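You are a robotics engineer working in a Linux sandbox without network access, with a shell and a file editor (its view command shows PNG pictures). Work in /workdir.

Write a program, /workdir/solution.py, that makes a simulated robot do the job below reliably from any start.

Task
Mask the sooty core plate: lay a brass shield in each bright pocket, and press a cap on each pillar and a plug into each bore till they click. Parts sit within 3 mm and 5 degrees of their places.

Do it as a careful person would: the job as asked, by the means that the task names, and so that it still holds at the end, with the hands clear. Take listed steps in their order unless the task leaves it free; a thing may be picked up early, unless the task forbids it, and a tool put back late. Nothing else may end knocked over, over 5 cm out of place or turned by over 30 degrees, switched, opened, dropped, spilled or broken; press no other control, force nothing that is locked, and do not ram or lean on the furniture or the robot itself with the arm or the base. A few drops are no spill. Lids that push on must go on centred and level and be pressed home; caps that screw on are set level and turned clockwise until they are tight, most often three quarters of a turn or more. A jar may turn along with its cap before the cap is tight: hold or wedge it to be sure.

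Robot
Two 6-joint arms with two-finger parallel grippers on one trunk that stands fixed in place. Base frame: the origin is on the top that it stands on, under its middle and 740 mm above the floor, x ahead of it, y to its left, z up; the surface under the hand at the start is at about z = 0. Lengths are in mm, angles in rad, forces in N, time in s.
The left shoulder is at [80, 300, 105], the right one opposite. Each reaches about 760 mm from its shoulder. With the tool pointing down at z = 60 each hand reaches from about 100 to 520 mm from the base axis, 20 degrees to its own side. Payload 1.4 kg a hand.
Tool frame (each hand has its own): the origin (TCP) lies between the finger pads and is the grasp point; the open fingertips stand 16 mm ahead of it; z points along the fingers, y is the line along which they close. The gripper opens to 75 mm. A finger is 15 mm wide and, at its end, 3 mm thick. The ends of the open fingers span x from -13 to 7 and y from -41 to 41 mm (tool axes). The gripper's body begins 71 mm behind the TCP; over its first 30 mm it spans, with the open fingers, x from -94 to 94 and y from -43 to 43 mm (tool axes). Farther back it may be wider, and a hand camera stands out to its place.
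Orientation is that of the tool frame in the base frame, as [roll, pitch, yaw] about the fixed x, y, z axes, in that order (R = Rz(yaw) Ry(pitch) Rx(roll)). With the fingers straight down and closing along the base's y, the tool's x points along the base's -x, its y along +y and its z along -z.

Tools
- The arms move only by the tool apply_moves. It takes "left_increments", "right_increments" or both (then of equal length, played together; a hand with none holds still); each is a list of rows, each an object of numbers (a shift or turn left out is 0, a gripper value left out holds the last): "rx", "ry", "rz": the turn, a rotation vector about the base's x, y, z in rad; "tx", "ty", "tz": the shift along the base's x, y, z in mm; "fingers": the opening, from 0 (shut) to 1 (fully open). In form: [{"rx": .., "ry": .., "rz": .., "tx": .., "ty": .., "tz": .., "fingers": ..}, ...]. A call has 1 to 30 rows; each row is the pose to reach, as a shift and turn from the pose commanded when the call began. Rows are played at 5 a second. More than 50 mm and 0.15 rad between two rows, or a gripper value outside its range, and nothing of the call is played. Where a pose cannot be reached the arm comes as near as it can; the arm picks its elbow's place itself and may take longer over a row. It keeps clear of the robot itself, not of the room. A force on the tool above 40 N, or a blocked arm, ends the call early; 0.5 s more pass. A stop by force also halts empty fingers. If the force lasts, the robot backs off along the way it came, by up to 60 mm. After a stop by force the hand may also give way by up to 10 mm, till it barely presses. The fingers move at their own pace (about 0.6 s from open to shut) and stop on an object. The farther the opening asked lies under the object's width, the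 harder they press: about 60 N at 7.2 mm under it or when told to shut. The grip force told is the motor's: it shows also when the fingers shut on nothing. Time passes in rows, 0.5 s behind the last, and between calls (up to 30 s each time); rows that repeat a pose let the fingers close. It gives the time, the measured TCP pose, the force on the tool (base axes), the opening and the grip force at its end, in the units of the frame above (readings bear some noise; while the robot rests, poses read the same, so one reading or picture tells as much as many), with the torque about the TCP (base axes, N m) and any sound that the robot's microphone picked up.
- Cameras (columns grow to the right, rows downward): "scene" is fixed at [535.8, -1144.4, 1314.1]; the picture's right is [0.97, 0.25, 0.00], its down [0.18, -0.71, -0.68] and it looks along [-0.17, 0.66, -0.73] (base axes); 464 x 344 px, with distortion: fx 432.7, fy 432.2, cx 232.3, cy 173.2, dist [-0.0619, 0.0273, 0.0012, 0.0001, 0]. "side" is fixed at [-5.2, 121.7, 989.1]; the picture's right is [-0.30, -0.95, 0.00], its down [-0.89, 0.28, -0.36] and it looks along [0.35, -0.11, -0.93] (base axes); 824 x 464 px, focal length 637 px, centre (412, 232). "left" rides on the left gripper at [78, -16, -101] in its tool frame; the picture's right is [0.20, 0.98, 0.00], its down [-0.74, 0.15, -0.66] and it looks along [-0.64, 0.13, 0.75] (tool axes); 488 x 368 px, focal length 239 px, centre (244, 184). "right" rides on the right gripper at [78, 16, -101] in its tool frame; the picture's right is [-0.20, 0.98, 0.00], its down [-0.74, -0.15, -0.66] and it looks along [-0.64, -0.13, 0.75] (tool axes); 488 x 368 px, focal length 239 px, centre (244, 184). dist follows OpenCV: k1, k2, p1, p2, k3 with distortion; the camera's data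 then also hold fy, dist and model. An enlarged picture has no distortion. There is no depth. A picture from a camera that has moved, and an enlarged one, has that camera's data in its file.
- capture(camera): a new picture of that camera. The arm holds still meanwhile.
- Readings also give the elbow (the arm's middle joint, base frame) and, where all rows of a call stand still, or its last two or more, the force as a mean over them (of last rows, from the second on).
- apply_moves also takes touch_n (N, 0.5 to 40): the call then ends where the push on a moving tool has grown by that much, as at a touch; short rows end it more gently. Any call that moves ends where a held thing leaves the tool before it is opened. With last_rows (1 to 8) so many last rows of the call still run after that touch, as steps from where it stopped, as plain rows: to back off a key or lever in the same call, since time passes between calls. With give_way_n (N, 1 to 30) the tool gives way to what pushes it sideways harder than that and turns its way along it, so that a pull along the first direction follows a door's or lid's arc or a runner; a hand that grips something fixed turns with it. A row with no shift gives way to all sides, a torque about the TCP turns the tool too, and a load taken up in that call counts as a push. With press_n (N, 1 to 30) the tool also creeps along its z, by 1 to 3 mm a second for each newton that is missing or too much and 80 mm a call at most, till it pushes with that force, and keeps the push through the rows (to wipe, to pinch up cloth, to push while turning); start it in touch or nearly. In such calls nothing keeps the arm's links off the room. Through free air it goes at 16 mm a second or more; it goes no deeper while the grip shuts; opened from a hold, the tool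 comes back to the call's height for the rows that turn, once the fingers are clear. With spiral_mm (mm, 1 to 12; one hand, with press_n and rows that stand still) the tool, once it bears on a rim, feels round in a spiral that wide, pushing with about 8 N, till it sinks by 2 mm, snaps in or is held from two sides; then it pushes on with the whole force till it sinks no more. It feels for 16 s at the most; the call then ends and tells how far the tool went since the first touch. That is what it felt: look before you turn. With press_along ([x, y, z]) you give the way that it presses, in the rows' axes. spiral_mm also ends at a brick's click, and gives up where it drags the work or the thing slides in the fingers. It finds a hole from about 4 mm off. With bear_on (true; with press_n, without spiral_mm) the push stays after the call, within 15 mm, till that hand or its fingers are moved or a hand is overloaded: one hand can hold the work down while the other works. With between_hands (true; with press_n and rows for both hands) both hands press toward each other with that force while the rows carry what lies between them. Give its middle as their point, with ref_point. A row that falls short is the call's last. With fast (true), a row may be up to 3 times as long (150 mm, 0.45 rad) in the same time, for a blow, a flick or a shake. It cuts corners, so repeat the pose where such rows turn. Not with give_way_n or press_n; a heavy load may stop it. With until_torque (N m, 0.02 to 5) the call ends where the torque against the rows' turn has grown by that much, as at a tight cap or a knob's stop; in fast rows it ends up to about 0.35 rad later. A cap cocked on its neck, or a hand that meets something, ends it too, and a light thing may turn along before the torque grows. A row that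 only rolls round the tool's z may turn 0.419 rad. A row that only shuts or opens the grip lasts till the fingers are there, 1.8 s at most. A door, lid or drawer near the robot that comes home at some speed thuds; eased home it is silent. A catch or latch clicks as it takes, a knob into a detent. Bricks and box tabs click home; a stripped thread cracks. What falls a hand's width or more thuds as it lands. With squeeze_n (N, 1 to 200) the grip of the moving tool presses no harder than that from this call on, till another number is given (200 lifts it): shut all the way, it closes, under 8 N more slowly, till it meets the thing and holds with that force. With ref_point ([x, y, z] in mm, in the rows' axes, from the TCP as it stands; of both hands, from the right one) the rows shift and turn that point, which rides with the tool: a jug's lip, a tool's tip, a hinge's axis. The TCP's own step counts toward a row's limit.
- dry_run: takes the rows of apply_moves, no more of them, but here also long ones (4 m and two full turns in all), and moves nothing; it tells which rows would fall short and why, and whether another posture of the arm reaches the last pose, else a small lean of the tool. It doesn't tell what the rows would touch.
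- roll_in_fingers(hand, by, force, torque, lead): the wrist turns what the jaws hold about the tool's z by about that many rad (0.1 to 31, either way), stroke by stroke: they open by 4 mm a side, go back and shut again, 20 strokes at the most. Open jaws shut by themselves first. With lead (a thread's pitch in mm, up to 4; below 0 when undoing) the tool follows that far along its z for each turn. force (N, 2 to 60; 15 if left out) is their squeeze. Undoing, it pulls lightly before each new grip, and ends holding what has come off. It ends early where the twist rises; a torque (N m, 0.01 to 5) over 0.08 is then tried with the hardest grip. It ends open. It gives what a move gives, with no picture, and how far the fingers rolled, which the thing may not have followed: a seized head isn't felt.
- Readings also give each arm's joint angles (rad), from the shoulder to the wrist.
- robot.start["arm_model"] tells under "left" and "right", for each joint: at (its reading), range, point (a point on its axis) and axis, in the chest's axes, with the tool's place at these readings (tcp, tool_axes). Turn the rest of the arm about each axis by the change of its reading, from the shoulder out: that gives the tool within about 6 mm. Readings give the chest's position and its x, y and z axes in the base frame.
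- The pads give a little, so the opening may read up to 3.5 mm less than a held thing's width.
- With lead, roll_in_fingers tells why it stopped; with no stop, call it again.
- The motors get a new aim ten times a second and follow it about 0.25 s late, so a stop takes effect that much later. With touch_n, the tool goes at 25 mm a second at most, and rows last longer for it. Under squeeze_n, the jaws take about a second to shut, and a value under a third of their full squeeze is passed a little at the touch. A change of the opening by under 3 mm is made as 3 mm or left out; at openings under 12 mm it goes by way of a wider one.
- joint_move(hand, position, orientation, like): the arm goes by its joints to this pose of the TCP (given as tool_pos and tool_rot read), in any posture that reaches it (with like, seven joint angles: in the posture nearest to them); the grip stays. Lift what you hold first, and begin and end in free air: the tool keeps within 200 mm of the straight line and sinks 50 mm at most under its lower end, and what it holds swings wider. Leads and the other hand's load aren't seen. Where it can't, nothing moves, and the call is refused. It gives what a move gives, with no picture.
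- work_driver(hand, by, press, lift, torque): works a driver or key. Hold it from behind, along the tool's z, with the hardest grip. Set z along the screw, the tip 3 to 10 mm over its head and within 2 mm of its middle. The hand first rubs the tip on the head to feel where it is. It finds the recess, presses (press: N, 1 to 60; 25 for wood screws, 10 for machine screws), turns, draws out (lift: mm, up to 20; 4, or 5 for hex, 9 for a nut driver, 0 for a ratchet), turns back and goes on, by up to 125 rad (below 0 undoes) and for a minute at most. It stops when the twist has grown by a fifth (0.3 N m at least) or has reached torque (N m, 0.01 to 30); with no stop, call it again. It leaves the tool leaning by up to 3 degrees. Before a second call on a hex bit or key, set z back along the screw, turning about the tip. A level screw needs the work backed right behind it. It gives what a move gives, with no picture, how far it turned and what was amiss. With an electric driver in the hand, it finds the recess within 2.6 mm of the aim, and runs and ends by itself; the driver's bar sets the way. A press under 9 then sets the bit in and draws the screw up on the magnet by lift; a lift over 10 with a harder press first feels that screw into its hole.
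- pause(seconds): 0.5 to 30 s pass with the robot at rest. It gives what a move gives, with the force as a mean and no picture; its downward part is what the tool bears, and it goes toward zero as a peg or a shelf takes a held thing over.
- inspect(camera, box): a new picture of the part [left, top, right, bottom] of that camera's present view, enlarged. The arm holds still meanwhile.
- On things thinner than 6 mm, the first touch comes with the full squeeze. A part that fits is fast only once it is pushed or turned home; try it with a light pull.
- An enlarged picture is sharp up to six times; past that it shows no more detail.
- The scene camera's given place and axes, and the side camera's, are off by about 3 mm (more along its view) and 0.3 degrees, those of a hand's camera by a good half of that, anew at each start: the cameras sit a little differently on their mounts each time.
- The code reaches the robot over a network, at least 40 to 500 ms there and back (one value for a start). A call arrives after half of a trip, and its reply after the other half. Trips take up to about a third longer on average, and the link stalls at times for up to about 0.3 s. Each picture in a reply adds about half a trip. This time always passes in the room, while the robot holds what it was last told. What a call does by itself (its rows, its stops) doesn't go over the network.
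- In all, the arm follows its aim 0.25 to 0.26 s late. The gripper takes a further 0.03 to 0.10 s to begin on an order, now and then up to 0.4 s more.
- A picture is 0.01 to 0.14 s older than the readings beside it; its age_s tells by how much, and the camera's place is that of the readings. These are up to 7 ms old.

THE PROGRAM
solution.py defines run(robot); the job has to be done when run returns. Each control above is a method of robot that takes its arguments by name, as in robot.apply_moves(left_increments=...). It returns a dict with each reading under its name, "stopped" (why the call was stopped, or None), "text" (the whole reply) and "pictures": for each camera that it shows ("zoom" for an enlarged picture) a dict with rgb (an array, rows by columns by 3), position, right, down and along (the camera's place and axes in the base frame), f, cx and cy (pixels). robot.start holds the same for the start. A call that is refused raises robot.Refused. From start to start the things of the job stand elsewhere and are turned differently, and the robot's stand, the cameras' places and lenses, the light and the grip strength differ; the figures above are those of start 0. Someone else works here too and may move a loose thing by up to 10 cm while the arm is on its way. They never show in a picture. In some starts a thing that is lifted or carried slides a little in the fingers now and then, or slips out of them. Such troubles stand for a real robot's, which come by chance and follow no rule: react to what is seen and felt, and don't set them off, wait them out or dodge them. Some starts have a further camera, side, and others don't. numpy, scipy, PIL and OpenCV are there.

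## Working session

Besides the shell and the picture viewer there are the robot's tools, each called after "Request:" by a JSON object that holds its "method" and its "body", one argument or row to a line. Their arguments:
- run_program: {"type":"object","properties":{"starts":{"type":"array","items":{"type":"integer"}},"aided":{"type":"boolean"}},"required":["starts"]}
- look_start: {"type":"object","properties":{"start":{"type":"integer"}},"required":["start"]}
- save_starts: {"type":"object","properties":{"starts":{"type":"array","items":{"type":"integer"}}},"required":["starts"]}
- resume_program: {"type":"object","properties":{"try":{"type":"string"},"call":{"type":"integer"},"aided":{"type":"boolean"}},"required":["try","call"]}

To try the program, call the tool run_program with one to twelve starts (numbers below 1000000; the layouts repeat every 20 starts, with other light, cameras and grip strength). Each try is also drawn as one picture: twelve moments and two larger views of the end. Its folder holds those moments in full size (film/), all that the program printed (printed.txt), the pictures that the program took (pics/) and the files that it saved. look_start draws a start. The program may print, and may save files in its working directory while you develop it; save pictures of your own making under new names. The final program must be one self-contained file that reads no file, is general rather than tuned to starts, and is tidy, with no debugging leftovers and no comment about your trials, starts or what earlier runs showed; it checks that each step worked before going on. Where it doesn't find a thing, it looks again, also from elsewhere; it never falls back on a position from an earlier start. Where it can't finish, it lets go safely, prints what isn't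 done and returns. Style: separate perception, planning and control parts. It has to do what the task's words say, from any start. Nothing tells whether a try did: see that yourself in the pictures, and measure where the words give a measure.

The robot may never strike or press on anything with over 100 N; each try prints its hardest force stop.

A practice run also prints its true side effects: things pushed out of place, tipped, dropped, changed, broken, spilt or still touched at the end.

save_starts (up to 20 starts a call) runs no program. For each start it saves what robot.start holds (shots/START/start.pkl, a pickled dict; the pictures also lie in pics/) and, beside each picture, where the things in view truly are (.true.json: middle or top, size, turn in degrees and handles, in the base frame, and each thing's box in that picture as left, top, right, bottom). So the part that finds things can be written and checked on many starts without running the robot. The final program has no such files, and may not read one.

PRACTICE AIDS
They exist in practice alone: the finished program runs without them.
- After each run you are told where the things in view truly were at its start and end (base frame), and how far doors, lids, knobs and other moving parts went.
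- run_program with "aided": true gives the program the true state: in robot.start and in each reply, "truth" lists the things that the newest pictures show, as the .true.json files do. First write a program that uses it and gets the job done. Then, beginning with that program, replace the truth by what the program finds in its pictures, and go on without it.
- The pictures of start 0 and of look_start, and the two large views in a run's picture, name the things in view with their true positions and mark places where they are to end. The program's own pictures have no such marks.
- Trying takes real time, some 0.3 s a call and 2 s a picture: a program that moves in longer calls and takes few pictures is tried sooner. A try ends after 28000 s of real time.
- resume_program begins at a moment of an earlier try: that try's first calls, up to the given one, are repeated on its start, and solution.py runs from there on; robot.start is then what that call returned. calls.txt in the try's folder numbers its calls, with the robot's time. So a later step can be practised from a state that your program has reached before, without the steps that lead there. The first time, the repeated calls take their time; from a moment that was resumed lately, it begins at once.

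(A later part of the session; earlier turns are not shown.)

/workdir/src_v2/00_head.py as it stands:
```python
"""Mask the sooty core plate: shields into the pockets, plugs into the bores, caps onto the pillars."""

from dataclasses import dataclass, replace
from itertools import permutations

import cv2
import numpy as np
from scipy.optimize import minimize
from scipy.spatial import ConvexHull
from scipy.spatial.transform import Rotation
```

Request:
{"method": "run_program", "body": {
  "starts": [9,12,6,13],
  "aided": true
}}

```text
start 9: the program ran to its end; ended at 336 s after 202 calls; force stops 0; side effects: none; picture: runs/018_start9/film.png
truly, at the start (base frame, mm): oblong shield middle [355.0, -232.0, 25.0], turned -43.0 degrees; round shield middle [409.0, 241.0, 25.0], turned -113.0 degrees; pillar cap middle [273.0, 66.0, 24.0], turned -3.0 degrees; pillar cap middle [429.0, -138.0, 24.0], turned -29.0 degrees; pillar cap middle [345.0, 288.0, 24.0], turned 40.0 degrees; wide pillar cap middle [490.0, 171.0, 29.0], turned -41.0 degrees; large bore plug middle [418.0, -193.0, 27.0], turned -70.0 degrees; large bore plug middle [274.0, 130.0, 27.0], turned -102.0 degrees; small bore plug middle [331.0, -176.0, 22.0], turned -15.0 degrees; small bore plug middle [283.0, -209.0, 22.0], turned 74.0 degrees; blue t-shirt middle [343.0, -471.0, 46.0], its own corners (two of the hem, then the upper outer ends) [[386.0, -373.0, 2.0], [367.0, -405.0, 2.0], [303.0, -374.0, 31.0], [317.0, -375.0, 4.0]], the middle of its top edge [322.0, -530.0, 79.0], 12% lying open; sooty core plate middle [372.0, 30.0, 39.0], turned -90.0 degrees; blue kit board middle [372.0, 30.0, 11.0], turned -90.0 degrees
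truly, at the end (base frame, mm): oblong shield middle [372.0, 58.0, 42.0], turned -89.0 degrees; round shield middle [372.0, 2.0, 42.0], turned -138.0 degrees; pillar cap middle [273.0, 66.0, 24.0], turned -3.0 degrees; pillar cap middle [429.0, -138.0, 24.0], turned -29.0 degrees; pillar cap middle [345.0, 288.0, 24.0], turned 40.0 degrees; wide pillar cap middle [490.0, 171.0, 29.0], turned -41.0 degrees; large bore plug middle [418.0, -193.0, 27.0], turned -70.0 degrees; large bore plug middle [274.0, 130.0, 27.0], turned -102.0 degrees; small bore plug middle [-48.0, -92.0, 10.0], turned 161.0 degrees; small bore plug middle [286.0, -195.0, 22.0], turned 75.0 degrees; sooty core plate middle [372.0, 30.0, 39.0], turned -90.0 degrees; blue kit board middle [372.0, 30.0, 11.0], turned -90.0 degrees
cpu 31

start 12: the program ran to its end; ended at 181 s after 136 calls; force stops 0; side effects: none; picture: runs/018_start12/film.png
truly, at the start (base frame, mm): oblong shield middle [213.0, -103.0, 25.0], turned -4.0 degrees; round shield middle [432.0, 192.0, 25.0], turned -166.0 degrees; pillar cap middle [331.0, 220.0, 24.0], turned 1.0 degrees; pillar cap middle [439.0, -207.0, 24.0], turned 91.0 degrees; pillar cap middle [290.0, 153.0, 24.0], turned -7.0 degrees; wide pillar cap middle [406.0, 82.0, 29.0], turned 8.0 degrees; large bore plug middle [409.0, -313.0, 27.0], turned -165.0 degrees; large bore plug middle [216.0, 110.0, 27.0], turned -30.0 degrees; small bore plug middle [284.0, -247.0, 22.0], turned -7.0 degrees; small bore plug middle [239.0, -249.0, 22.0], turned -91.0 degrees; sooty core plate middle [322.0, -70.0, 39.0], turned -90.0 degrees; blue kit board middle [322.0, -70.0, 11.0], turned -90.0 degrees; blue t-shirt middle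 [293.0, -571.0, 46.0], its own corners (two of the hem, then the upper outer ends) [[336.0, -473.0, 2.0], [317.0, -505.0, 2.0], [253.0, -474.0, 31.0], [267.0, -475.0, 4.0]], the middle of its top edge [272.0, -630.0, 79.0], 12% lying open
truly, at the end (base frame, mm): oblong shield middle [322.0, -42.0, 42.0], turned -91.0 degrees; round shield middle [322.0, -98.0, 42.0], turned 169.0 degrees; pillar cap middle [332.0, 222.0, 24.0], turned 39.0 degrees; pillar cap middle [441.0, -206.0, 24.0], turned 46.0 degrees; pillar cap middle [291.0, 156.0, 24.0], turned 71.0 degrees; wide pillar cap middle [406.0, 82.0, 29.0], turned 8.0 degrees; large bore plug middle [395.0, -293.0, 26.0], turned -161.0 degrees; large bore plug middle [216.0, 110.0, 27.0], turned -30.0 degrees; small bore plug middle [285.0, -244.0, 22.0], turned 83.0 degrees; small bore plug middle [241.0, -249.0, 22.0], turned -2.0 degrees; sooty core plate middle [322.0, -70.0, 39.0], turned -90.0 degrees; blue kit board middle [322.0, -70.0, 11.0], turned -90.0 degrees
cpu 24

start 6: the program ran to its end; ended at 409 s after 232 calls; force stops 0; side effects: none; picture: runs/018_start6/film.png
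truly, at the start (base frame, mm): oblong shield middle [261.0, -118.0, 25.0], turned 82.0 degrees; round shield middle [313.0, 284.0, 25.0], turned 167.0 degrees; pillar cap middle [216.0, 210.0, 24.0], turned 55.0 degrees; pillar cap middle [384.0, -138.0, 24.0], turned -36.0 degrees; pillar cap middle [213.0, 61.0, 24.0], turned -31.0 degrees; wide pillar cap middle [426.0, 193.0, 29.0], turned 149.0 degrees; large bore plug middle [244.0, -218.0, 27.0], turned 173.0 degrees; large bore plug middle [229.0, 289.0, 27.0], turned 25.0 degrees; small bore plug middle [463.0, -74.0, 14.0], turned -26.0 degrees; small bore plug middle [282.0, -203.0, 22.0], turned 90.0 degrees; blue t-shirt middle [293.0, -471.0, 46.0], its own corners (two of the hem, then the upper outer ends) [[336.0, -373.0, 2.0], [317.0, -405.0, 2.0], [253.0, -374.0, 31.0], [267.0, -375.0, 4.0]], the middle of its top edge [272.0, -530.0, 79.0], 12% lying open; sooty core plate middle [322.0, 30.0, 39.0], turned -90.0 degrees; blue kit board middle [322.0, 30.0, 11.0], turned -90.0 degrees
truly, at the end (base frame, mm): oblong shield middle [322.0, 58.0, 42.0], turned 90.0 degrees; round shield middle [321.0, 2.0, 42.0], turned -96.0 degrees; pillar cap middle [217.0, 212.0, 24.0], turned 73.0 degrees; pillar cap middle [385.0, -140.0, 24.0], turned -53.0 degrees; pillar cap middle [212.0, 60.0, 24.0], turned -124.0 degrees; wide pillar cap middle [426.0, 193.0, 29.0], turned 149.0 degrees; large bore plug middle [244.0, -218.0, 27.0], turned 173.0 degrees; large bore plug middle [229.0, 289.0, 27.0], turned 25.0 degrees; small bore plug middle [463.0, -74.0, 14.0], turned -19.0 degrees; small bore plug middle [284.0, -203.0, 22.0], turned 4.0 degrees; sooty core plate middle [322.0, 30.0, 39.0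], turned -90.0 degrees; blue kit board middle [322.0, 30.0, 11.0], turned -90.0 degrees
cpu 37

start 13: the program ran to its end; ended at 180 s after 146 calls; force stops 0; side effects: none; picture: runs/018_start13/film.png
truly, at the start (base frame, mm): oblong shield middle [264.0, -194.0, 25.0], turned -87.0 degrees; round shield middle [274.0, 136.0, 25.0], turned 37.0 degrees; pillar cap middle [447.0, 164.0, 24.0], turned 154.0 degrees; pillar cap middle [487.0, -108.0, 24.0], turned 90.0 degrees; pillar cap middle [361.0, 221.0, 24.0], turned -137.0 degrees; wide pillar cap middle [539.0, -28.0, 15.0], turned 86.0 degrees; large bore plug middle [409.0, -323.0, 27.0], turned -18.0 degrees; large bore plug middle [339.0, 156.0, 27.0], turned -147.0 degrees; small bore plug middle [456.0, -282.0, 22.0], turned -16.0 degrees; small bore plug middle [303.0, -261.0, 22.0], turned -110.0 degrees; sooty core plate middle [372.0, -70.0, 39.0], turned -90.0 degrees; blue kit board middle [372.0, -70.0, 11.0], turned -90.0 degrees; blue t-shirt middle [343.0, -571.0, 46.0], its own corners (two of the hem, then the upper outer ends) [[386.0, -473.0, 2.0], [367.0, -505.0, 2.0], [303.0, -474.0, 31.0], [317.0, -475.0, 4.0]], the middle of its top edge [322.0, -630.0, 79.0], 12% lying open
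truly, at the end (base frame, mm): oblong shield middle [372.0, -42.0, 42.0], turned -90.0 degrees; round shield middle [372.0, -97.0, 42.0], turned 37.0 degrees; pillar cap middle [445.0, 164.0, 24.0], turned -177.0 degrees; pillar cap middle [486.0, -106.0, 24.0], turned 120.0 degrees; pillar cap middle [359.0, 223.0, 24.0], turned 139.0 degrees; wide pillar cap middle [539.0, -28.0, 15.0], turned 86.0 degrees; large bore plug middle [409.0, -323.0, 27.0], turned -19.0 degrees; large bore plug middle [339.0, 156.0, 27.0], turned -147.0 degrees; small bore plug middle [455.0, -284.0, 22.0], turned -106.0 degrees; small bore plug middle [301.0, -260.0, 22.0], turned 161.0 degrees; sooty core plate middle [372.0, -70.0, 39.0], turned -90.0 degrees; blue kit board middle [372.0, -70.0, 11.0], turned -90.0 degrees
cpu 23
```

```bash
cd /workdir && for s in 9 12 6 13; do echo == $s; grep "TRANSFER\|FLIP\|TROUBLE\|identify" runs/018_start$s/trace.txt | sed 's/  */ /g' | awk '/FLIP/{f=1} f' | cut -c1-150 | head -24; done
```

```text
== 9
[50 p32 t78] FLIP (-80, 115, array([ 0., 200., 12.]))
[57 p34 t95] identify round shield [ -2.88 193.45 22.39] 126.85 True
[57 p34 t95] TRANSFER round shield left 4.18 from [ -3.25 193.45 24.42] 126.85 lean -16.85 58.43 to None [-105.92 195.73 45.91] 
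[78 p43 t128] identify round shield [-110.14 198.49 25.12] 0.25 True
[78 p43 t128] TRANSFER round shield left 2.48 from [-108.96 198.91 24.51] 0.00 lean -0.00 -0.00 to [ 0. -28. 30.] [ -0.87 -28.5 58. ] 
[112 p57 t179] TRANSFER oblong shield right 2.44 from [ -15.46 -264.71 24.5 ] 0.00 lean -5.00 -5.00 to [ 0. 28. 30.] [-0.06 28.11 58.05] 
[124 p63 t199] FLIP (-80, 100, array([ -45., -155., 12.]))
[131 p65 t221] identify oblong shield [ -57.31 -200.96 21.27] 96.85 True
[132 p66 t221] identify small plug [ -85.52 -226.49 20.43] 92.44 True
[132 p66 t221] TRANSFER oblong shield left 6.11 from [ -57.31 -200.96 21.27] 96.85 lean -21.77 40.62 to None [-102.63 200. 47.53] 
[139 p69 t241] identify oblong shield [ -51.67 -202.11 22. ] 118.78 True
[139 p69 t241] TROUBLE the oblong shield is not where it was
[142 p70 t246] TRANSFER oblong shield right 3.28 from [ -51.33 -201.83 23.62] 118.78 lean 48.78 -35.62 to None [ -97.34 -147.66 44.22] 
[170 p79 t293] identify oblong shield [-101.76 -144.86 22.02] 5.45 True
[170 p79 t293] TRANSFER oblong shield right 2.44 from [-100.97 -145.71 24.49] 0.00 lean -5.00 -5.00 to [ 0. 28. 30.] [-0.06 28.11 58.05] 
[202 p93 t335] TRANSFER wide cap left 2.46 from [119.02 140.81 28.62] 0.00 lean -20.00 -20.00 to [ 48. -80. 37.1] [ 45.6 -80.64 84.84] 
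== 12
[94 p51 t124] FLIP (-80, 115, array([ 0., -245., 12.]))
[101 p53 t141] identify oblong shield [ 111.56 -276.8 27.03] 1.12 True
[102 p54 t141] identify cap [ 119.36 -135.82 24.05] 88.71 False
[103 p55 t141] identify large plug [ 73.17 -223.12 25.86] 90.08 True
[103 p55 t141] TRANSFER oblong shield right 2.33 from [ 113.04 -277.17 24.5 ] 0.00 lean -0.00 -0.00 to [ 0. 28. 30.] [-0. 27. 58.] 
[136 p69 t181] TRANSFER wide cap right 2.44 from [ 84.92 151.54 28.62] 0.00 lean 20.00 20.00 to [ 48. -80. 37.1] [ 46.87 -75.79 84.15] 
== 6
[66 p39 t142] FLIP (-80, 115, array([ 0., 200., 12.]))
[75 p42 t167] identify round shield [ 81.28 285.77 22.05] 125.55 True
[75 p42 t167] TRANSFER round shield left 3.51 from [ 77.75 284.81 24.45] 125.55 lean -35.55 55.62 to None [-58.7 196.33 42.59] 
[96 p51 t201] identify round shield [-64.04 197.5 24.99] 22.77 True
[96 p51 t201] TRANSFER round shield left 4.60 from [-64.04 197.5 24.99] 22.77 lean -12.77 10.00 to None [ 87.28 290. 39.67] 
[99 p53 t208] TROUBLE the round shield lies otherwise than was thought
[102 p54 t212] TRANSFER round shield left 2.49 from [-60.88 199.37 24.5 ] 0.00 lean -0.00 -0.00 to [ 0. -28. 30.] [ -0.97 -28.26 58. ] 
[129 p68 t247] TRANSFER oblong shield right 2.34 from [ -61.04 -148.95 24.5 ] 0.00 lean -0.00 -0.00 to [ 0. 28. 30.] [ 0.97 27.74 58. ] 
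[142 p74 t269] FLIP (-80, 130, array([ 0., -290., 12.]))
[149 p76 t289] identify oblong shield [ 43.86 -247.74 43.22] 38.70 True
[149 p76 t289] TRANSFER oblong shield right 4.61 from [ 45.41 -248.55 37.85] 38.70 lean 18.66 -20.00 to None [ -1.24 -287.85 39.74] 
[157 p78 t309] TROUBLE the fingers did not get hold of the oblong shield
[161 p80 t312] identify oblong shield [ 51.48 -258.61 24.87] 134.33 True
[161 p80 t312] TRANSFER oblong shield right 3.99 from [ 51.2 -258.03 25.42] 134.33 lean -24.33 58.43 to None [ -60.92 -159.27 49.83] 
[186 p89 t348] identify oblong shield [ -96.63 -174.35 30.4 ] 23.83 True
[189 p91 t353] identify oblong shield [ -67.25 -169.37 26.42] 1.83 True
[189 p91 t353] TRANSFER oblong shield right 2.34 from [ -66.6 -169.13 24.5 ] 0.00 lean -0.00 -0.00 to [ 0. 28. 30.] [ 0.97 27.74 58. ] 
[232 p108 t407] TRANSFER wide cap left 2.25 from [104.84 162.69 28.62] 0.00 lean 20.00 20.00 to [ 48. -80. 37.1] [ 46.87 -75.79 84.15] 
== 13
```

```bash
cd /workdir && cat build.sh && wc -l src/*.py && cat devtail.py && grep -n "trace" src/*.py
```

```text
#!/bin/bash
# usage: build.sh [experiment files]
cd /workdir; (for f in src/[0-9]*.py; do cat $f; echo; echo; done; cat devtail.py; [ -n "$1" ] && cat "$@") > solution.py; python -m py_compile solution.py
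    11 src/00_head.py
   148 src/10_geometry.py
    78 src/20_shapes.py
   138 src/25_kinds.py
   138 src/30_edges.py
   108 src/40_fixture.py
   329 src/45_parts.py
   212 src/47_scene.py
   118 src/50_calibration.py
   114 src/60_space.py
   126 src/62_grasps.py
   177 src/65_routes.py
   202 src/70_arm.py
   198 src/80_work.py
   266 src/85_skills.py
   161 src/90_job.py
  2524 total


# ---- development only ----
import pickle, time, traceback
np.set_printoptions(precision=2, suppress=True, linewidth=220)
LOG = []; TR = open('trace.txt', 'w'); ROB = None
class Rec:
    def __init__(s, r):
        s.Refused = r.Refused; s.r = r; s.start = r.start; s.n = 0; s.pic = 0; s.t = r.start.get('time_s', 0); s.start0 = r.start; s.last_truth = r.start.get('truth'); s.keep(('start', {}, r.start))
    def keep(s, e):
        n, k, r = e; r = dict(r)
        if r.get('pictures'): r['pictures'] = {c: {a: b for a, b in p.items() if a != 'rgb'} for c, p in r['pictures'].items()}
        r.pop('arm_model', None); LOG.append((n, k, r))
    def __getattr__(s, name):
        def f(**k):
            r = getattr(s.r, name)(**k); s.n += 1; s.keep((name, k, r)); s.t = r.get('time_s', s.t)
            if r.get('pictures'): s.pic += 1
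            if r.get('truth'): s.last_truth = r['truth']
            extra = [l for l in r['text'].split('\n') if not l.startswith(('left_', 'right_', 'chest', 'time_s', 'truth')) and 'joints allow' not in l]
            if name not in ('capture', 'inspect') and (r['stopped'] or any(extra)): trace('  reply', r['stopped'], ' / '.join(extra)[:400])
            return r
        return f
def trace(*w):
    o = ' '.join(f'{x:.2f}' if isinstance(x, (float, np.floating)) else str(x) for x in w)
    TR.write(f'[{ROB.n} p{ROB.pic} t{ROB.t:.0f}] {o}\n'); TR.flush()
_run = globals().get('run')
def run(robot):
    global ROB
    ROB = Rec(robot)
    try: globals().get('experiment', _run)(ROB)
    except Exception: trace(traceback.format_exc()); print(traceback.format_exc()[-600:])
    finally: pickle.dump(LOG, open('log.pkl', 'wb')); pickle.dump(FITS, open('fits.pkl', 'wb')); print('cpu', round(time.process_time()))

FITS = []; _fit = fit_part
def fit_part(guess, v, doubt, reach=3.0, far_side=False):
    import sys
    r = _fit(guess, v, doubt, reach, far_side); f = sys._getframe(1); names = [f.f_code.co_name, f.f_back.f_code.co_name, f.f_back.f_back.f_code.co_name]; who = ([n for n in names if n in ("see_load", "find_again", "pick")] + [""])[0]
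    if who and not (FITS and FITS[-1]['call'] == ROB.n):
        FITS.append(dict(who=who, call=ROB.n, pic=ROB.pic, kind=guess.kind.name, guess=guess.place, found=r.place, share=r.share, camera=v.camera, f=v.picture.f, centre=v.picture.centre, cast=v.picture.cast, screens=[(s.corners.astype(np.float32), s.planes.astype(np.float32)) for s in v.screens], truth=ROB.last_truth, doubt=doubt))
    return r
src/45_parts.py:280:    trace("  fit", part.share, agreement)
src/80_work.py:6:def trace(*words):
src/80_work.py:33:        trace("travel", arm.hand, 1e3 * (arm.q - q))
src/80_work.py:61:        trace("look", arm.hand, fit.share, fit.matched, difference(fit.camera @ inverse(calibration.seat), calibration.tool(q, arm.play))[:3])
src/80_work.py:90:        trace("identify", part.kind.name, part.middle, np.degrees(part.tilt), part.end_known)
src/80_work.py:109:            trace("fixture", arm.hand, fit.share, fit.matched, sureness)
src/80_work.py:175:        trace("again", part.kind.name, found.middle - part.middle, np.degrees(found.tilt))
src/80_work.py:181:            trace("  settled", found.place[:3, 3], np.degrees(found.tilt), found.share)
src/85_skills.py:41:            trace("load hidden")
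src/85_skills.py:48:        trace("load", (found.middle - guess.middle) @ tool[:3, :3], np.degrees(turn_vector(found.place[:3, :3] @ guess.place[:3, :3].T)) @ tool[:3, :3], "gap", arm.gap)
src/85_skills.py:75:        trace("at grasp", ok, difference(grasp, arm.tool))
src/85_skills.py:81:        trace("shut", arm.gap, arm.read("finger_force"))
src/85_skills.py:146:        trace("down", difference(tool, arm.tool))
src/85_skills.py:172:            trace("over seat", foot() - seat, np.degrees(arm.held.tilt))
src/85_skills.py:187:                    trace("entered", foot() - seat, np.degrees(arm.held.tilt), np.array(arm.read("force")))
src/85_skills.py:189:                    trace("sunk", foot() - seat, np.degrees(arm.held.tilt), np.array(arm.read("force")))
src/85_skills.py:193:            trace("blocked", foot() - seat, np.degrees(arm.held.tilt), np.array(arm.read("force")))
src/85_skills.py:230:            trace("press", force, stray, np.array(arm.read("force")))
src/85_skills.py:254:            trace("held", carry(arm.tool, press.point[None])[0] - part.top, arm.gap, arm.read("finger_force"))
src/85_skills.py:262:        trace("pressed", None if found is None else found.place[:3, 3] - seat)
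src/90_job.py:33:            trace("search")
src/90_job.py:57:                    trace("PRESS", kind.name, press.hand, press.cost, press.gap, np.degrees(np.arcsin(-press.tool[2, 0])))
src/90_job.py:66:        trace("TRANSFER", kind.name, transfer.hand, transfer.cost, "from", transfer.part.middle, np.degrees(transfer.part.tilt), "lean", np.degrees(np.arcsin(-transfer.pick[2, 0])), np.degrees(np.arcsin(-transfer.put[2, 0])), "to", transfer.seat, transfer.put[:3, 3], "endwise" * bool(transfer.grip.cost))
src/90_job.py:133:                trace("TROUBLE", trouble if isinstance(trouble, Trouble) else traceback.format_exc())
src/90_job.py:146:                trace("TROUBLE", trouble if isinstance(trouble, Trouble) else traceback.format_exc())
```

```bash
cd /workdir && cat src/00_head.py src/10_geometry.py src/20_shapes.py src/25_kinds.py
```

```text
"""Mask the sooty core plate: shields into the pockets, plugs into the bores, caps onto the pillars."""

from collections import Counter
from dataclasses import dataclass, replace
from itertools import permutations

import cv2
import numpy as np
from scipy.optimize import minimize
from scipy.spatial import ConvexHull
from scipy.spatial.transform import Rotation
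# ----------------------------------------------------------------------------
# Geometry helpers and the arm's kinematics (mm, rad; poses are 4 x 4 matrices)
# ----------------------------------------------------------------------------

UP = np.array([0.0, 0.0, 1.0])
SIDE = {"left": 1.0, "right": -1.0}
JOINT_LOW = np.array([-2.583, -1.536, 0.035, -1.536, 0.035, -2.059])
JOINT_HIGH = np.array([3.019, 2.059, 3.054, 1.536, 3.107, 2.059])
UPPER_ARM, FOREARM, WRIST = 264.0, np.array([245.0, 0.0, 60.0]), 74.0
FLANGE_TO_TCP = np.array([166.3, 0.0, -44.0])
FLANGE_AXES = np.array([[0.0, 0.0, 1.0], [0.0, 1.0, 0.0], [-1.0, 0.0, 0.0]])
TOOL_DOWN = np.diag([-1.0, 1.0, -1.0])


def unit(v):
    return v / np.maximum(np.linalg.norm(v, axis=-1, keepdims=True), 1e-9)


def rot(axis, angle):
    """Rotations about coordinate axis 0, 1 or 2 by any array of angles."""
    angle = np.asarray(angle, float)
    i, j = (axis + 1) % 3, (axis + 2) % 3
    matrix = np.zeros(angle.shape + (3, 3))
    matrix[..., axis, axis] = 1.0
    matrix[..., i, i] = matrix[..., j, j] = np.cos(angle)
    matrix[..., j, i] = np.sin(angle)
    matrix[..., i, j] = -np.sin(angle)
    return matrix


def turn(vector):
    return cv2.Rodrigues(np.asarray(vector, float))[0]


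def turn_vector(matrix):
    return Rotation.from_matrix(matrix).as_rotvec()


def pose(axes, origin):
    axes, origin = np.asarray(axes, float), np.asarray(origin, float)
    matrix = np.zeros(np.broadcast_shapes(axes.shape[:-2], origin.shape[:-1]) + (4, 4))
    matrix[..., :3, :3], matrix[..., :3, 3], matrix[..., 3, 3] = axes, origin, 1.0
    return matrix


def inverse(matrix):
    axes = np.swapaxes(matrix[..., :3, :3], -1, -2)
    return pose(axes, -apply_axes(axes, matrix[..., :3, 3]))


def apply_axes(axes, vector):
    return (axes @ np.asarray(vector, float)[..., None])[..., 0]


def carry(matrix, points):
    """Points (n x 3) moved by one pose or by a stack of poses."""
    return points @ np.swapaxes(matrix[..., :3, :3], -1, -2) + matrix[..., None, :3, 3]


def shifted(matrix, shift):
    return pose(matrix[..., :3, :3], matrix[..., :3, 3] + shift)


def nudged(matrix, step):
    """The pose shifted by step[:3] and turned about its origin by step[3:]."""
    return pose(turn(step[3:]) @ matrix[:3, :3], matrix[:3, 3] + step[:3])


def difference(goal, start):
    """The step for which nudged(start, step) is the goal."""
    return np.concatenate([goal[:3, 3] - start[:3, 3], turn_vector(goal[:3, :3] @ start[:3, :3].T)])


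def angle_between(a, b):
    return np.arccos(np.clip(np.sum(unit(a) * unit(b), -1), -1.0, 1.0))


def turned_onto(axes, goal):
    """The axes after the least turn that takes their z to the goal."""
    return turn(unit(np.cross(axes[:, 2], goal)) * angle_between(axes[:, 2], goal)) @ axes


def wrapped(angle, period=2 * np.pi):
    return (angle + period / 2) % period - period / 2


def tool_axes(heading, lean):
    """Fingers down, camera behind; a positive lean points them toward the heading."""
    return rot(2, heading) @ rot(1, -np.asarray(lean, float)) @ TOOL_DOWN


def shoulder(hand):
    return np.array([60.0, 300.0 * SIDE[hand], 105.0])


def chain(hand, q):
    """Tool pose, points on the joint axes and these axes, for joint angles (... x 6)."""
    side, q = SIDE[hand], np.asarray(q, float)
    steps = (
        (2, -side, 0.0, (20.0, 0.0, 0.0)),
        (1, 1.0, 0.0, (0.0, 0.0, UPPER_ARM)),
        (1, 1.0, np.pi / 2, FOREARM),
        (1, 1.0, 0.0, (WRIST, 0.0, 0.0)),
        (2, side, np.pi / 2, (0.0, 0.0, 0.0)),
        (0, -side, 0.0, FLANGE_TO_TCP),
    )
    axes, point = np.eye(3), shoulder(hand) + np.zeros(q.shape[:-1] + (3,))
    points, directions = [], []
    for i, (axis, sense, zero, link) in enumerate(steps):
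        axes = axes @ rot(axis, sense * (q[..., i] - zero))
        points.append(point)
        directions.append(sense * axes[..., axis])
        point = point + apply_axes(axes, link)
    return pose(axes @ FLANGE_AXES, point), np.stack(points, -2), np.stack(directions, -2)


def forward(hand, q):
    return chain(hand, q)[0]


def jacobian(hand, q):
    tool, points, axes = chain(hand, q)
    return np.concatenate([np.cross(axes, tool[:3, 3] - points), axes], 1).T


def joints_for(hand, tool):
    """Joint angles (elbow up) for tool poses; not a number where the arm is too short."""
    side, axes = SIDE[hand], tool[..., :3, :3]
    wrist = tool[..., :3, 3] - apply_axes(axes @ FLANGE_AXES.T, FLANGE_TO_TCP) - shoulder(hand)
    bearing = np.arctan2(wrist[..., 1], wrist[..., 0])
    local = rot(2, -bearing) @ axes @ FLANGE_AXES.T
    swing = np.arcsin(np.clip(local[..., 1, 0], -1.0, 1.0))
    pitch = np.arctan2(-local[..., 2, 0], local[..., 0, 0])
    rest = rot(2, -swing) @ rot(1, -pitch) @ local
    roll = np.arctan2(rest[..., 2, 1], rest[..., 1, 1])
    out = np.hypot(wrist[..., 0], wrist[..., 1]) - 20.0 - WRIST * np.cos(pitch)
    high = wrist[..., 2] + WRIST * np.sin(pitch)
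    span = np.hypot(out, high)
    cosine = (span**2 + UPPER_ARM**2 - FOREARM @ FOREARM) / (2 * span * UPPER_ARM)
    upper = np.arctan2(out, high) - np.arccos(np.where(abs(cosine) < 0.995, cosine, np.nan))
    fore = np.arctan2(UPPER_ARM * np.cos(upper) - high, out - UPPER_ARM * np.sin(upper))
    fore = fore + np.arctan2(FOREARM[2], FOREARM[0])
    return np.stack([-side * bearing, upper, fore - upper + np.pi / 2, pitch - fore,
                     side * swing + np.pi / 2, -side * roll], -1)


def joint_margin(q):
    return np.nan_to_num(np.minimum(q - JOINT_LOW, JOINT_HIGH - q).min(-1), nan=-1.0)
# ----------------------------------------------------------------------------
# Shapes of the hand, the fixture and the parts.  The work frame lies on the
# table under the plate's middle, x across the plate, y along it, z up.
# ----------------------------------------------------------------------------


class Convex:
    """A convex solid, kept as its corners and its face planes."""

    def __init__(self, corners, planes=None):
        self.corners = np.asarray(corners, float)
        if planes is None:
            planes = np.unique(ConvexHull(self.corners).equations.round(5), axis=0)
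        self.planes = planes

    def moved(self, matrix):
        normals = self.planes[:, :3] @ matrix[:3, :3].T
        planes = np.column_stack([normals, self.planes[:, 3] - normals @ matrix[:3, 3]])
        return Convex(carry(matrix, self.corners), planes)

    def hides(self, eye, points, margin=0.0):
        """Which points the solid, grown by the margin, hides from the eye."""
        start = self.planes[:, :3] @ eye + self.planes[:, 3] - margin
        rate = (points - eye) @ self.planes[:, :3].T
        share = -start / np.where(abs(rate) < 1e-9, 1e-9, rate)
        enter = np.where(rate <= -1e-9, share, 0.0).max(1)
        leave = np.where(rate > -1e-9, share, 1.0).min(1)
        return np.maximum(enter, 0.0) < np.minimum(leave, 1.0)


def circle(radius, height, centre=(0.0, 0.0), count=36):
    angles = np.arange(count) * 2 * np.pi / count
    return np.column_stack([centre[0] + radius * np.cos(angles), centre[1] + radius * np.sin(angles),
                            np.full(count, float(height))])


def rectangle(half, height, centre=(0.0, 0.0)):
    signs = np.array([[1, 1], [-1, 1], [-1, -1], [1, -1]], float)
    return np.column_stack([signs * half + centre, np.full(4, float(height))])


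def turned(profile, centre=(0.0, 0.0), count=36):
    return Convex(np.vstack([circle(r, z, centre, count) for r, z in profile]))


def block(half, low, high, centre=(0.0, 0.0)):
    return Convex(np.vstack([rectangle(half, low, centre), rectangle(half, high, centre)]))


BOARD_HALF, BOARD_TOP = np.array([130.0, 330.0]), 12.0
PLATE_HALF, PLATE_TOP = np.array([70.0, 105.0]), 36.0
PILLAR_TOP, PILLAR_CHAMFER = 66.3, 1.9
POCKET_FLOOR = 30.0
RING_TOP = 22.0
RINGS = ((-60.0, 270.0, 10.4, 14.4), (80.0, -275.0, 10.4, 14.4),
         (5.0, -190.0, 6.9, 10.9), (-70.0, -275.0, 6.9, 10.9))
PILLARS = ((48.0, 80.0, 8.0), (-48.0, 80.0, 8.0), (-48.0, -80.0, 8.0), (48.0, -80.0, 11.0))
BORES = ((50.0, 0.0, 6.0), (-50.0, 0.0, 6.0), (0.0, 80.0, 9.5), (0.0, -80.0, 9.5))
ROUND_POCKET = (0.0, -28.0, 20.5)
OBLONG_POCKET = (0.0, 28.0, np.array([25.5, 16.5]))

BOARD = Convex(np.vstack([rectangle(BOARD_HALF - inset, z) for inset, z in
                          ((2.5, 1.0), (0.7, 1.8), (0, 3.5), (0, 10.0), (0.7, 11.7), (2.5, 12.5))]))
PLATE = block(PLATE_HALF, BOARD_TOP + 0.9, PLATE_TOP)
PILLAR_SOLIDS = [turned([(r, PLATE_TOP), (r, PILLAR_TOP)], (x, y), 12) for x, y, r in PILLARS]
RING_SOLIDS = [turned([(r, BOARD_TOP), (r, RING_TOP)], (x, y), 12) for x, y, _, r in RINGS]

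# Cuts through one finger: z, least x, greatest x and thickness, in the tool frame.
FINGER_CUTS = ((16, -4, 6, 3), (0, -19, 7, 6), (-20, -38, 8, 11), (-35, -55, 9, 17),
               (-50, -93, 9, 25), (-66, -94, 9, 27))
FINGERS = [Convex([(x, sense * y, z) for z, back, front, thick in FINGER_CUTS
                   for x in (back, front) for y in (0, thick)]) for sense in (1, -1)]
PALM = block((52.0, 45.0), -86.0, -64.0, (-43.0, 0.0))


def hand_solids(tool, gap):
    slides = [tool @ pose(np.eye(3), (0.0, sense * gap / 2, 0.0)) for sense in (1, -1)]
    return [finger.moved(slide) for finger, slide in zip(FINGERS, slides)] + [PALM.moved(tool)]


@dataclass(eq=False)
class Kind:
    """One sort of part.  Its frame has the origin in the middle of its foot and z toward its top.

    `entry` and `release` are the foot's heights over a seat at which it enters and is let go;
    `leeway` is the tilt from which it falls upright when it is let go on level ground;
    `face` is the outline of a shield's upper face; `holders` are the rings in which plugs are kept.
    """

    name: str
    colour: str
    solids: list
    grip_height: float
    grip_radius: float
    seats: tuple
    entry: float
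    release: float
    leeway: float
    mouth: float = 0.0
    oblong: bool = False
    face: np.ndarray = None
    holders: tuple = ()

    def __post_init__(self):
        self.corners = np.vstack([solid.corners for solid in self.solids])
        self.height = self.corners[:, 2].max()
        self.middle, self.grip = UP * self.height / 2, UP * self.grip_height
        self.radius = np.linalg.norm(self.corners - self.middle, axis=1).max()
        self.clicks = self.colour != "brass"


def spots_at(features, height):
    return tuple(np.array([x, y, height]) for x, y, *_ in features)


def shield(name, pocket):
    oblong = np.ndim(pocket[2]) > 0
    outline, size = rectangle if oblong else circle, pocket[2] - 0.5
    leaf = Convex(np.vstack([outline(size, 0.0), outline(size, 6.0)]))
    knob = turned([(7.0, 6.0), (7.0, 23.9), (5.9, 25.0)])
    return Kind(name, "brass", [leaf, knob], 18.0, 7.0, spots_at([pocket], POCKET_FLOOR),
                entry=PLATE_TOP - POCKET_FLOOR, release=0.0, leeway=0.0, oblong=oblong, face=outline(size - 0.2 * oblong, 5.7))


def cap(name, colour, radius, pillars):
    body = turned([(radius, 0.0), (radius, 32.0), (radius - 1.25, 33.25)])
    foot = PLATE_TOP + 1.1
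    return Kind(name, colour, [body], 23.0, radius, spots_at(pillars, foot),
                entry=PILLAR_TOP - foot, release=15.0, leeway=0.36, mouth=pillars[0][2] + 0.5)


def plug(name, colour, stem, head, bores, rings):
    solids = [turned([(stem - 1.5, 0.0), (stem, 1.5), (stem, 14.0)]),
              turned([(head, 14.0), (head + 0.5, 15.8), (head + 0.5, 26.5), (head, 28.0), (head - 1.0, 29.0)])]
    return Kind(name, colour, solids, 23.0, head, spots_at(bores, PLATE_TOP - 14.0),
                entry=14.0, release=6.0, leeway=(stem - 4.5) / 22.0, holders=spots_at(rings, BOARD_TOP))


KINDS = (
    shield("round shield", ROUND_POCKET),
    shield("oblong shield", OBLONG_POCKET),
    cap("wide cap", "orange", 15.0, PILLARS[3:]),
    cap("cap", "red", 12.0, PILLARS[:3]),
    plug("large plug", "blue", 9.0, 13.5, BORES[2:], RINGS[:2]),
    plug("small plug", "green", 5.45, 10.0, BORES[:2], RINGS[2:]),
)


@dataclass(eq=False)
class Part:
    """A part at a place.  `share` is how much of its outline was seen; `end_lead` is how sure its way round is."""

    kind: Kind
    place: np.ndarray
    share: float = 0.0
    end_known: bool = True
    end_lead: float = 0.1
    home: bool = False

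    @property
    def middle(self):
        return carry(self.place, self.kind.middle[None])[0]

    @property
    def grip(self):
        return carry(self.place, self.kind.grip[None])[0]

    @property
    def top(self):
        return carry(self.place, UP[None] * self.kind.height)[0]

    @property
    def tilt(self):
        return angle_between(self.place[:3, 2], UP)

    @property
    def solids(self):
        return [solid.moved(self.place) for solid in self.kind.solids]


def ground_height(point):
    """The height of the table, board or plate under a point."""
    for half, top in ((PLATE_HALF, PLATE_TOP), (BOARD_HALF, BOARD_TOP)):
        if np.all(abs(point[:2]) < half):
            return top
    return 0.0


def resting(kind, axes, spot):
    """The place of a part with these axes whose middle is over the spot and which touches the ground."""
    origin = np.append(spot[:2] - (axes @ kind.middle)[:2], ground_height(spot) - (kind.corners @ axes[2]).min())
    return pose(axes, origin)


def seat_near(part):
    """The seat on or over which a part stands, or None."""
    for seat in part.kind.seats:
        offset = part.place[:3, 3] - seat
        aside = 6.0 if part.kind.clicks else 14.0
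        if np.linalg.norm(offset[:2]) < aside and -6.0 < offset[2] < part.kind.entry + 4.0 and part.tilt < 0.4:
            return seat
    return None


def on_level_ground(part):
    return part.tilt < 0.02 and seat_near(part) is None


def is_overturned(part):
    """Whether this is a shield that lies on its knob."""
    return not part.kind.clicks and part.tilt > 1.2


def is_down(part, margin):
    seat = seat_near(part)
    return seat is not None and part.place[2, 3] - seat[2] < margin and part.tilt < (0.2 if part.kind.clicks else 0.1)
```

```bash
cd /workdir && cat src/30_edges.py src/40_fixture.py
```

```text
# ----------------------------------------------------------------------------
# Perception: fitting the edges of a known shape to pictures
# ----------------------------------------------------------------------------


class Picture:
    """One picture with its lens; the camera's pose is kept apart, as it has to be found."""

    def __init__(self, data, cast=(0.0, 0.0)):
        self.cast = cast
        self.rgb = np.ascontiguousarray(data["rgb"][..., :3], np.float32)
        self.f = float(data["f"])
        self.centre = np.array([data["cx"], data["cy"]], float) - 0.5
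        self.size = np.array(self.rgb.shape[1::-1], float)
        left, _, right = np.linalg.svd(np.stack([data["right"], data["down"], data["along"]], 1))
        self.told_pose = pose(left @ right, data["position"])

    def project(self, camera, points):
        local = (points - camera[:3, 3]) @ camera[:3, :3]
        return self.f * local[..., :2] / np.maximum(local[..., 2:], 1e-3) + self.centre

    def rays(self, camera, pixels):
        flat = (np.asarray(pixels, float) - self.centre) / self.f
        return np.concatenate([flat, np.ones(flat.shape[:-1] + (1,))], -1) @ camera[:3, :3].T

    def contains(self, pixels, border=0.0):
        return np.all((pixels >= border) & (pixels <= self.size - 1 - border), -1)

    def colours_at(self, pixels):
        pixels = np.clip(pixels, -9.0, 9999.0).astype(np.float32)
        return cv2.remap(self.rgb, pixels[..., 0], pixels[..., 1], cv2.INTER_LINEAR,
                         borderMode=cv2.BORDER_REPLICATE)


@dataclass
class Edges:
    """Points on edges.  The colour mix `rise` grows from an edge's left to its right side."""

    points: np.ndarray
    tangents: np.ndarray
    rise: np.ndarray
    group: np.ndarray

    def __getitem__(self, keep):
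        return Edges(self.points[keep], self.tangents[keep], self.rise[keep], self.group[keep])

    def __len__(self):
        return len(self.points)

    @staticmethod
    def joined(pieces):
        names = ("points", "tangents", "rise", "group")
        return Edges(*(np.concatenate([getattr(piece, name) for piece in pieces]) for name in names))

    def unhidden(self, eye, solids, margin):
        keep = np.ones(len(self), bool)
        for solid in solids:
            keep &= ~solid.hides(eye, self.points, margin)
        return self[keep]


def loop_edges(corners, spacing, rise, group=0):
    """Points along a closed line that runs counter-clockwise as the camera sees it."""
    sides = np.roll(corners, -1, 0) - corners
    ends = np.cumsum(np.linalg.norm(sides, axis=1))
    count = max(int(ends[-1] / spacing), 8)
    way = (np.arange(count) + 0.5) * ends[-1] / count
    index = np.searchsorted(ends, way)
    tangents = unit(sides)[index]
    points = corners[index] + sides[index] - tangents * (ends[index] - way)[:, None]
    return Edges(points, tangents, np.tile(np.asarray(rise, float), (count, 1)), np.full(count, group))


def outline_edges(solid, eye, spacing, rise, group=0):
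    """The outline of a convex solid as seen from the eye."""
    towards = solid.corners - eye
    ahead = unit(unit(towards).mean(0))
    if (towards @ ahead).min() < 1.0:
        ahead = -UP
    across = unit(np.cross(ahead, (0.37, 0.61, 0.23)))
    flat = towards @ np.column_stack([across, np.cross(across, ahead)]) / (towards @ ahead)[:, None]
    order = cv2.convexHull((1000 * flat).astype(np.float32), returnPoints=False)[:, 0]
    return loop_edges(solid.corners[order], spacing, rise, group)


def edge_normals(picture, camera, edges):
    pixels = picture.project(camera, edges.points)
    along = unit(picture.project(camera, edges.points + 0.1 * edges.tangents) - pixels)
    return pixels, np.column_stack([-along[:, 1], along[:, 0]])


def edge_strengths(picture, pixels, normals, rise, reach):
    """The signed contrast across each edge, for every shift from -reach to reach pixels."""
    offsets = np.arange(-reach - 1, reach + 2)
    line = pixels[:, None] + offsets[None, :, None] * normals[:, None]
    aside = np.column_stack([normals[:, 1], -normals[:, 0]])[:, None]
    colours = sum(picture.colours_at(line + k * aside) for k in (-1, 0, 1)) / 3
    value = np.einsum("nkc,nc->nk", colours, rise)
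    slope = (value[:, 2:] - value[:, :-2]) * picture.contains(line[:, 1:-1], 1.0)
    light = colours.mean(2)
    return slope, slope / ((light[:, 2:] + light[:, :-2]) / 2 + 25.0)


def match_edges(picture, camera, edges, reach):
    """For each edge point in view: how far off its edge lies (pixels) and how clear it is."""
    pixels, normals = edge_normals(picture, camera, edges)
    seen = picture.contains(pixels, 3.0)
    edges, pixels, normals = edges[seen], pixels[seen], normals[seen]
    if not len(edges):
        return edges, normals, np.zeros(0), np.zeros(0)
    slope, contrast = edge_strengths(picture, pixels, normals, edges.rise, reach + 1)
    before, middle, after = slope[:, :-2], slope[:, 1:-1], slope[:, 2:]
    clear = np.where((middle >= before) & (middle > after), np.clip(contrast[:, 1:-1], 0, 0.6), 0.0)
    offsets = np.arange(-reach, reach + 1)
    best = np.argmax(np.sqrt(clear) * np.exp(-0.5 * (offsets / reach) ** 2), 1)
    rows = np.arange(len(best))
    bend = np.minimum(before + after - 2 * middle, -1e-6)[rows, best]
    fine = np.clip(0.5 * (before - after)[rows, best] / bend, -0.5, 0.5)
    return edges, normals, offsets[best] + fine, np.clip((clear[rows, best] - 0.04) / 0.12, 0.0, 1.0)


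def point_rates(picture, camera, points, normals):
    """How far (pixels) an edge moves along its normal for each mm that its point moves."""
    local = (points - camera[:3, 3]) @ camera[:3, :3]
    inward = -np.sum(normals * local[:, :2], 1) / local[:, 2]
    return np.column_stack([normals, inward]) @ camera[:3, :3].T * (picture.f / local[:, 2:])


def robust_step(rates, misses, clear, groups, tolerance, prior, pull):
    """A least-squares step that ignores stray edges; one group counts as a few points at most."""
    weights, step = clear, np.zeros(rates.shape[1])
    crowd = 1.0 + np.bincount(groups, clear)[groups] / 12.0
    for _ in range(4):
        weights = clear / (1.0 + ((misses - rates @ step) / tolerance) ** 2) ** 2
        weighted = rates.T * (weights / crowd / tolerance**2)
        information = weighted @ rates
        step = np.linalg.solve(information + prior, weighted @ misses + prior @ pull)
    return step, information, weights
# ----------------------------------------------------------------------------
# Perception: where a hand's camera is, from the board and the plate
# ----------------------------------------------------------------------------

BRIGHTER = np.full(3, 1 / 3)
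WARMER = np.array([0.7, 0.0, -0.7])


def rim_edges(corners, eye, spacing, group, depth, focal):
    """The rim of a hollow, with the width (pixels) of the wall seen under each point."""
    edges = loop_edges(corners, spacing, BRIGHTER, group)
    sight = edges.points - eye
    outward = np.cross(edges.tangents, UP)
    return edges, focal * depth * np.sum(outward * sight, 1) / np.sum(sight**2, 1)


def fixture_edges(eye, focal, filled, with_board=True):
    """The edges of the plate (and board) that show from the eye; filled places are left out."""
    pieces = [outline_edges(PLATE, eye, 4.0, BRIGHTER, 0)]
    top, wall = rim_edges(rectangle(PLATE_HALF, PLATE_TOP), eye, 4.0, 4, PLATE_TOP - BOARD_TOP, focal)
    top.rise[:] = -0.6 * BRIGHTER - WARMER
    pieces.append(top[wall < -4.0])
    for edges in pieces:
        edges.group += np.round(np.arctan2(edges.tangents[:, 1], edges.tangents[:, 0]) * 2 / np.pi).astype(int) % 4
    for i, (x, y, radius) in enumerate(BORES):
        if (x, y) not in filled:
            pieces.append(loop_edges(circle(radius, PLATE_TOP, (x, y)), 2.0, BRIGHTER, 8 + i))
    for i, (x, y, size) in enumerate((ROUND_POCKET, OBLONG_POCKET)):
        if (x, y) not in filled:
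            corners = (rectangle if i else circle)(size, PLATE_TOP, (x, y))
            rim, wall = rim_edges(corners, eye, 3.0, 12 + i, PLATE_TOP - POCKET_FLOOR, focal)
            sunk = (PLATE_TOP - POCKET_FLOOR) * UP + 0.55 * np.cross(rim.tangents, UP)
            floor = Edges(rim.points - (wall > 0)[:, None] * sunk, rim.tangents, -rim.rise, rim.group)
            pieces += [rim[wall > 4.0], floor[(wall < 0.0) | (wall > 3.0)]]
    edges = Edges.joined(pieces)
    if with_board:
        pieces = [outline_edges(BOARD, eye, 7.0, WARMER, 14)]
        heading = np.arctan2(pieces[0].tangents[:, 1], pieces[0].tangents[:, 0])
        pieces[0].group += np.round(heading * 2 / np.pi).astype(int) % 4
        for i, (x, y, inner, outer) in enumerate(RINGS):
            rim, wall = rim_edges(circle(inner, RING_TOP, (x, y)), eye, 2.5, 18 + i, 10.0, focal)
            brim, side = rim_edges(circle(outer, RING_TOP, (x, y)), eye, 2.5, 18 + i, 10.0, focal)
            brim.rise *= -1
            pieces += [rim[wall > 2.0], brim[side < -2.0]]
        edges = Edges.joined([edges, Edges.joined(pieces).unhidden(eye, [PLATE], 3.0)])
    tops = [loop_edges(circle(r - PILLAR_CHAMFER, PILLAR_TOP, (x, y)), 2.0, -BRIGHTER, 22 + i)
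            for i, (x, y, r) in enumerate(PILLARS) if (x, y) not in filled]
    edges = Edges.joined([edges.unhidden(eye, PILLAR_SOLIDS, 2.0)] + tops)
    return edges[abs(edges.tangents[:, 2]) < 0.5]


def best_camera_turn(picture, camera, edges, reach):
    """The small turn of the camera under which the most edges fall on edges of the picture."""
    pixels, normals = edge_normals(picture, camera, edges)
    seen = picture.contains(pixels, 3.0)
    if seen.sum() < 15:
        return camera
    edges, pixels, normals = edges[seen], pixels[seen], normals[seen]
    span = 2 * reach + 4
    contrast = edge_strengths(picture, pixels, normals, edges.rise, span)[1]
    contrast = cv2.dilate(np.clip(contrast, 0.0, 0.3).astype(np.float32), np.ones((1, 3)))
    contrast = cv2.blur(contrast, (3, 1)) / np.sqrt(1.0 + np.bincount(edges.group)[edges.group] / 12.0)[:, None]
    rates = np.cross(point_rates(picture, camera, edges.points, normals), edges.points - camera[:3, 3])
    grid = np.arange(-reach, reach + 1, 2.0 + reach // 20) / picture.f
    turns = np.stack(np.meshgrid(grid, grid, grid[len(grid) // 2 % 2::2]), -1).reshape(-1, 3) @ camera[:3, :3].T
    index = np.clip(np.rint(turns @ rates.T).astype(np.int32) + span, 0, 2 * span)
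    scores = contrast[np.arange(len(edges)), index].sum(1)
    scores *= 1.0 - 0.05 * np.sum(turns**2, 1) * (picture.f / reach) ** 2
    return nudged(camera, np.concatenate([np.zeros(3), turns[np.argmax(scores)]]))


@dataclass
class CameraFit:
    camera: np.ndarray
    information: np.ndarray
    matched: float
    share: float


def fit_camera(pictures, guess, doubt, solids, filled=(), with_board=True, reach=12):
    """Refine the camera's pose; `doubt` is the covariance of the guess, `solids` hide edges."""
    prior = np.linalg.inv(doubt)

    def visible(camera, picture, margin):
        edges = fixture_edges(camera[:3, 3], picture.f, filled, with_board)
        ahead = (edges.points - camera[:3, 3]) @ camera[:3, 2] > 30.0
        edges = edges[ahead & picture.contains(picture.project(camera, edges.points), -margin)]
        return edges.unhidden(camera[:3, 3], solids(camera), 2.5)

    camera = best_camera_turn(pictures[0], guess, visible(guess, pictures[0], 0), reach)
    information, weights, views = np.zeros((6, 6)), np.zeros(1), []
    for stage, (span, tolerance) in enumerate(((8, 3.0), (6, 2.0), (4, 1.2), (3, 0.8), (3, 0.6), (3, 0.6))):
        if stage % 2 == 0:
            views = [(picture, visible(camera, picture, 8)) for picture in pictures[:1 if stage < 2 else None]]
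        rows = []
        for picture, edges in views:
            scale = np.sqrt(picture.f / pictures[0].f)
            edges, normals, misses, clear = match_edges(picture, camera, edges, int(span * scale))
            rates = point_rates(picture, camera, edges.points, normals)
            rates = np.column_stack([-rates, np.cross(rates, edges.points - camera[:3, 3])])
            rows.append((rates / scale, misses / scale, clear, edges.group))
        rates, misses, clear, groups = (np.concatenate(column) for column in zip(*rows))
        if len(misses) < 10:
            return CameraFit(guess, np.zeros((6, 6)), 0.0, 0.0)
        step, information, weights = robust_step(rates, misses, clear, groups, tolerance, prior,
                                                 difference(guess, camera))
        camera = nudged(camera, step)
    return CameraFit(camera, information, weights.sum(), weights.mean())
```

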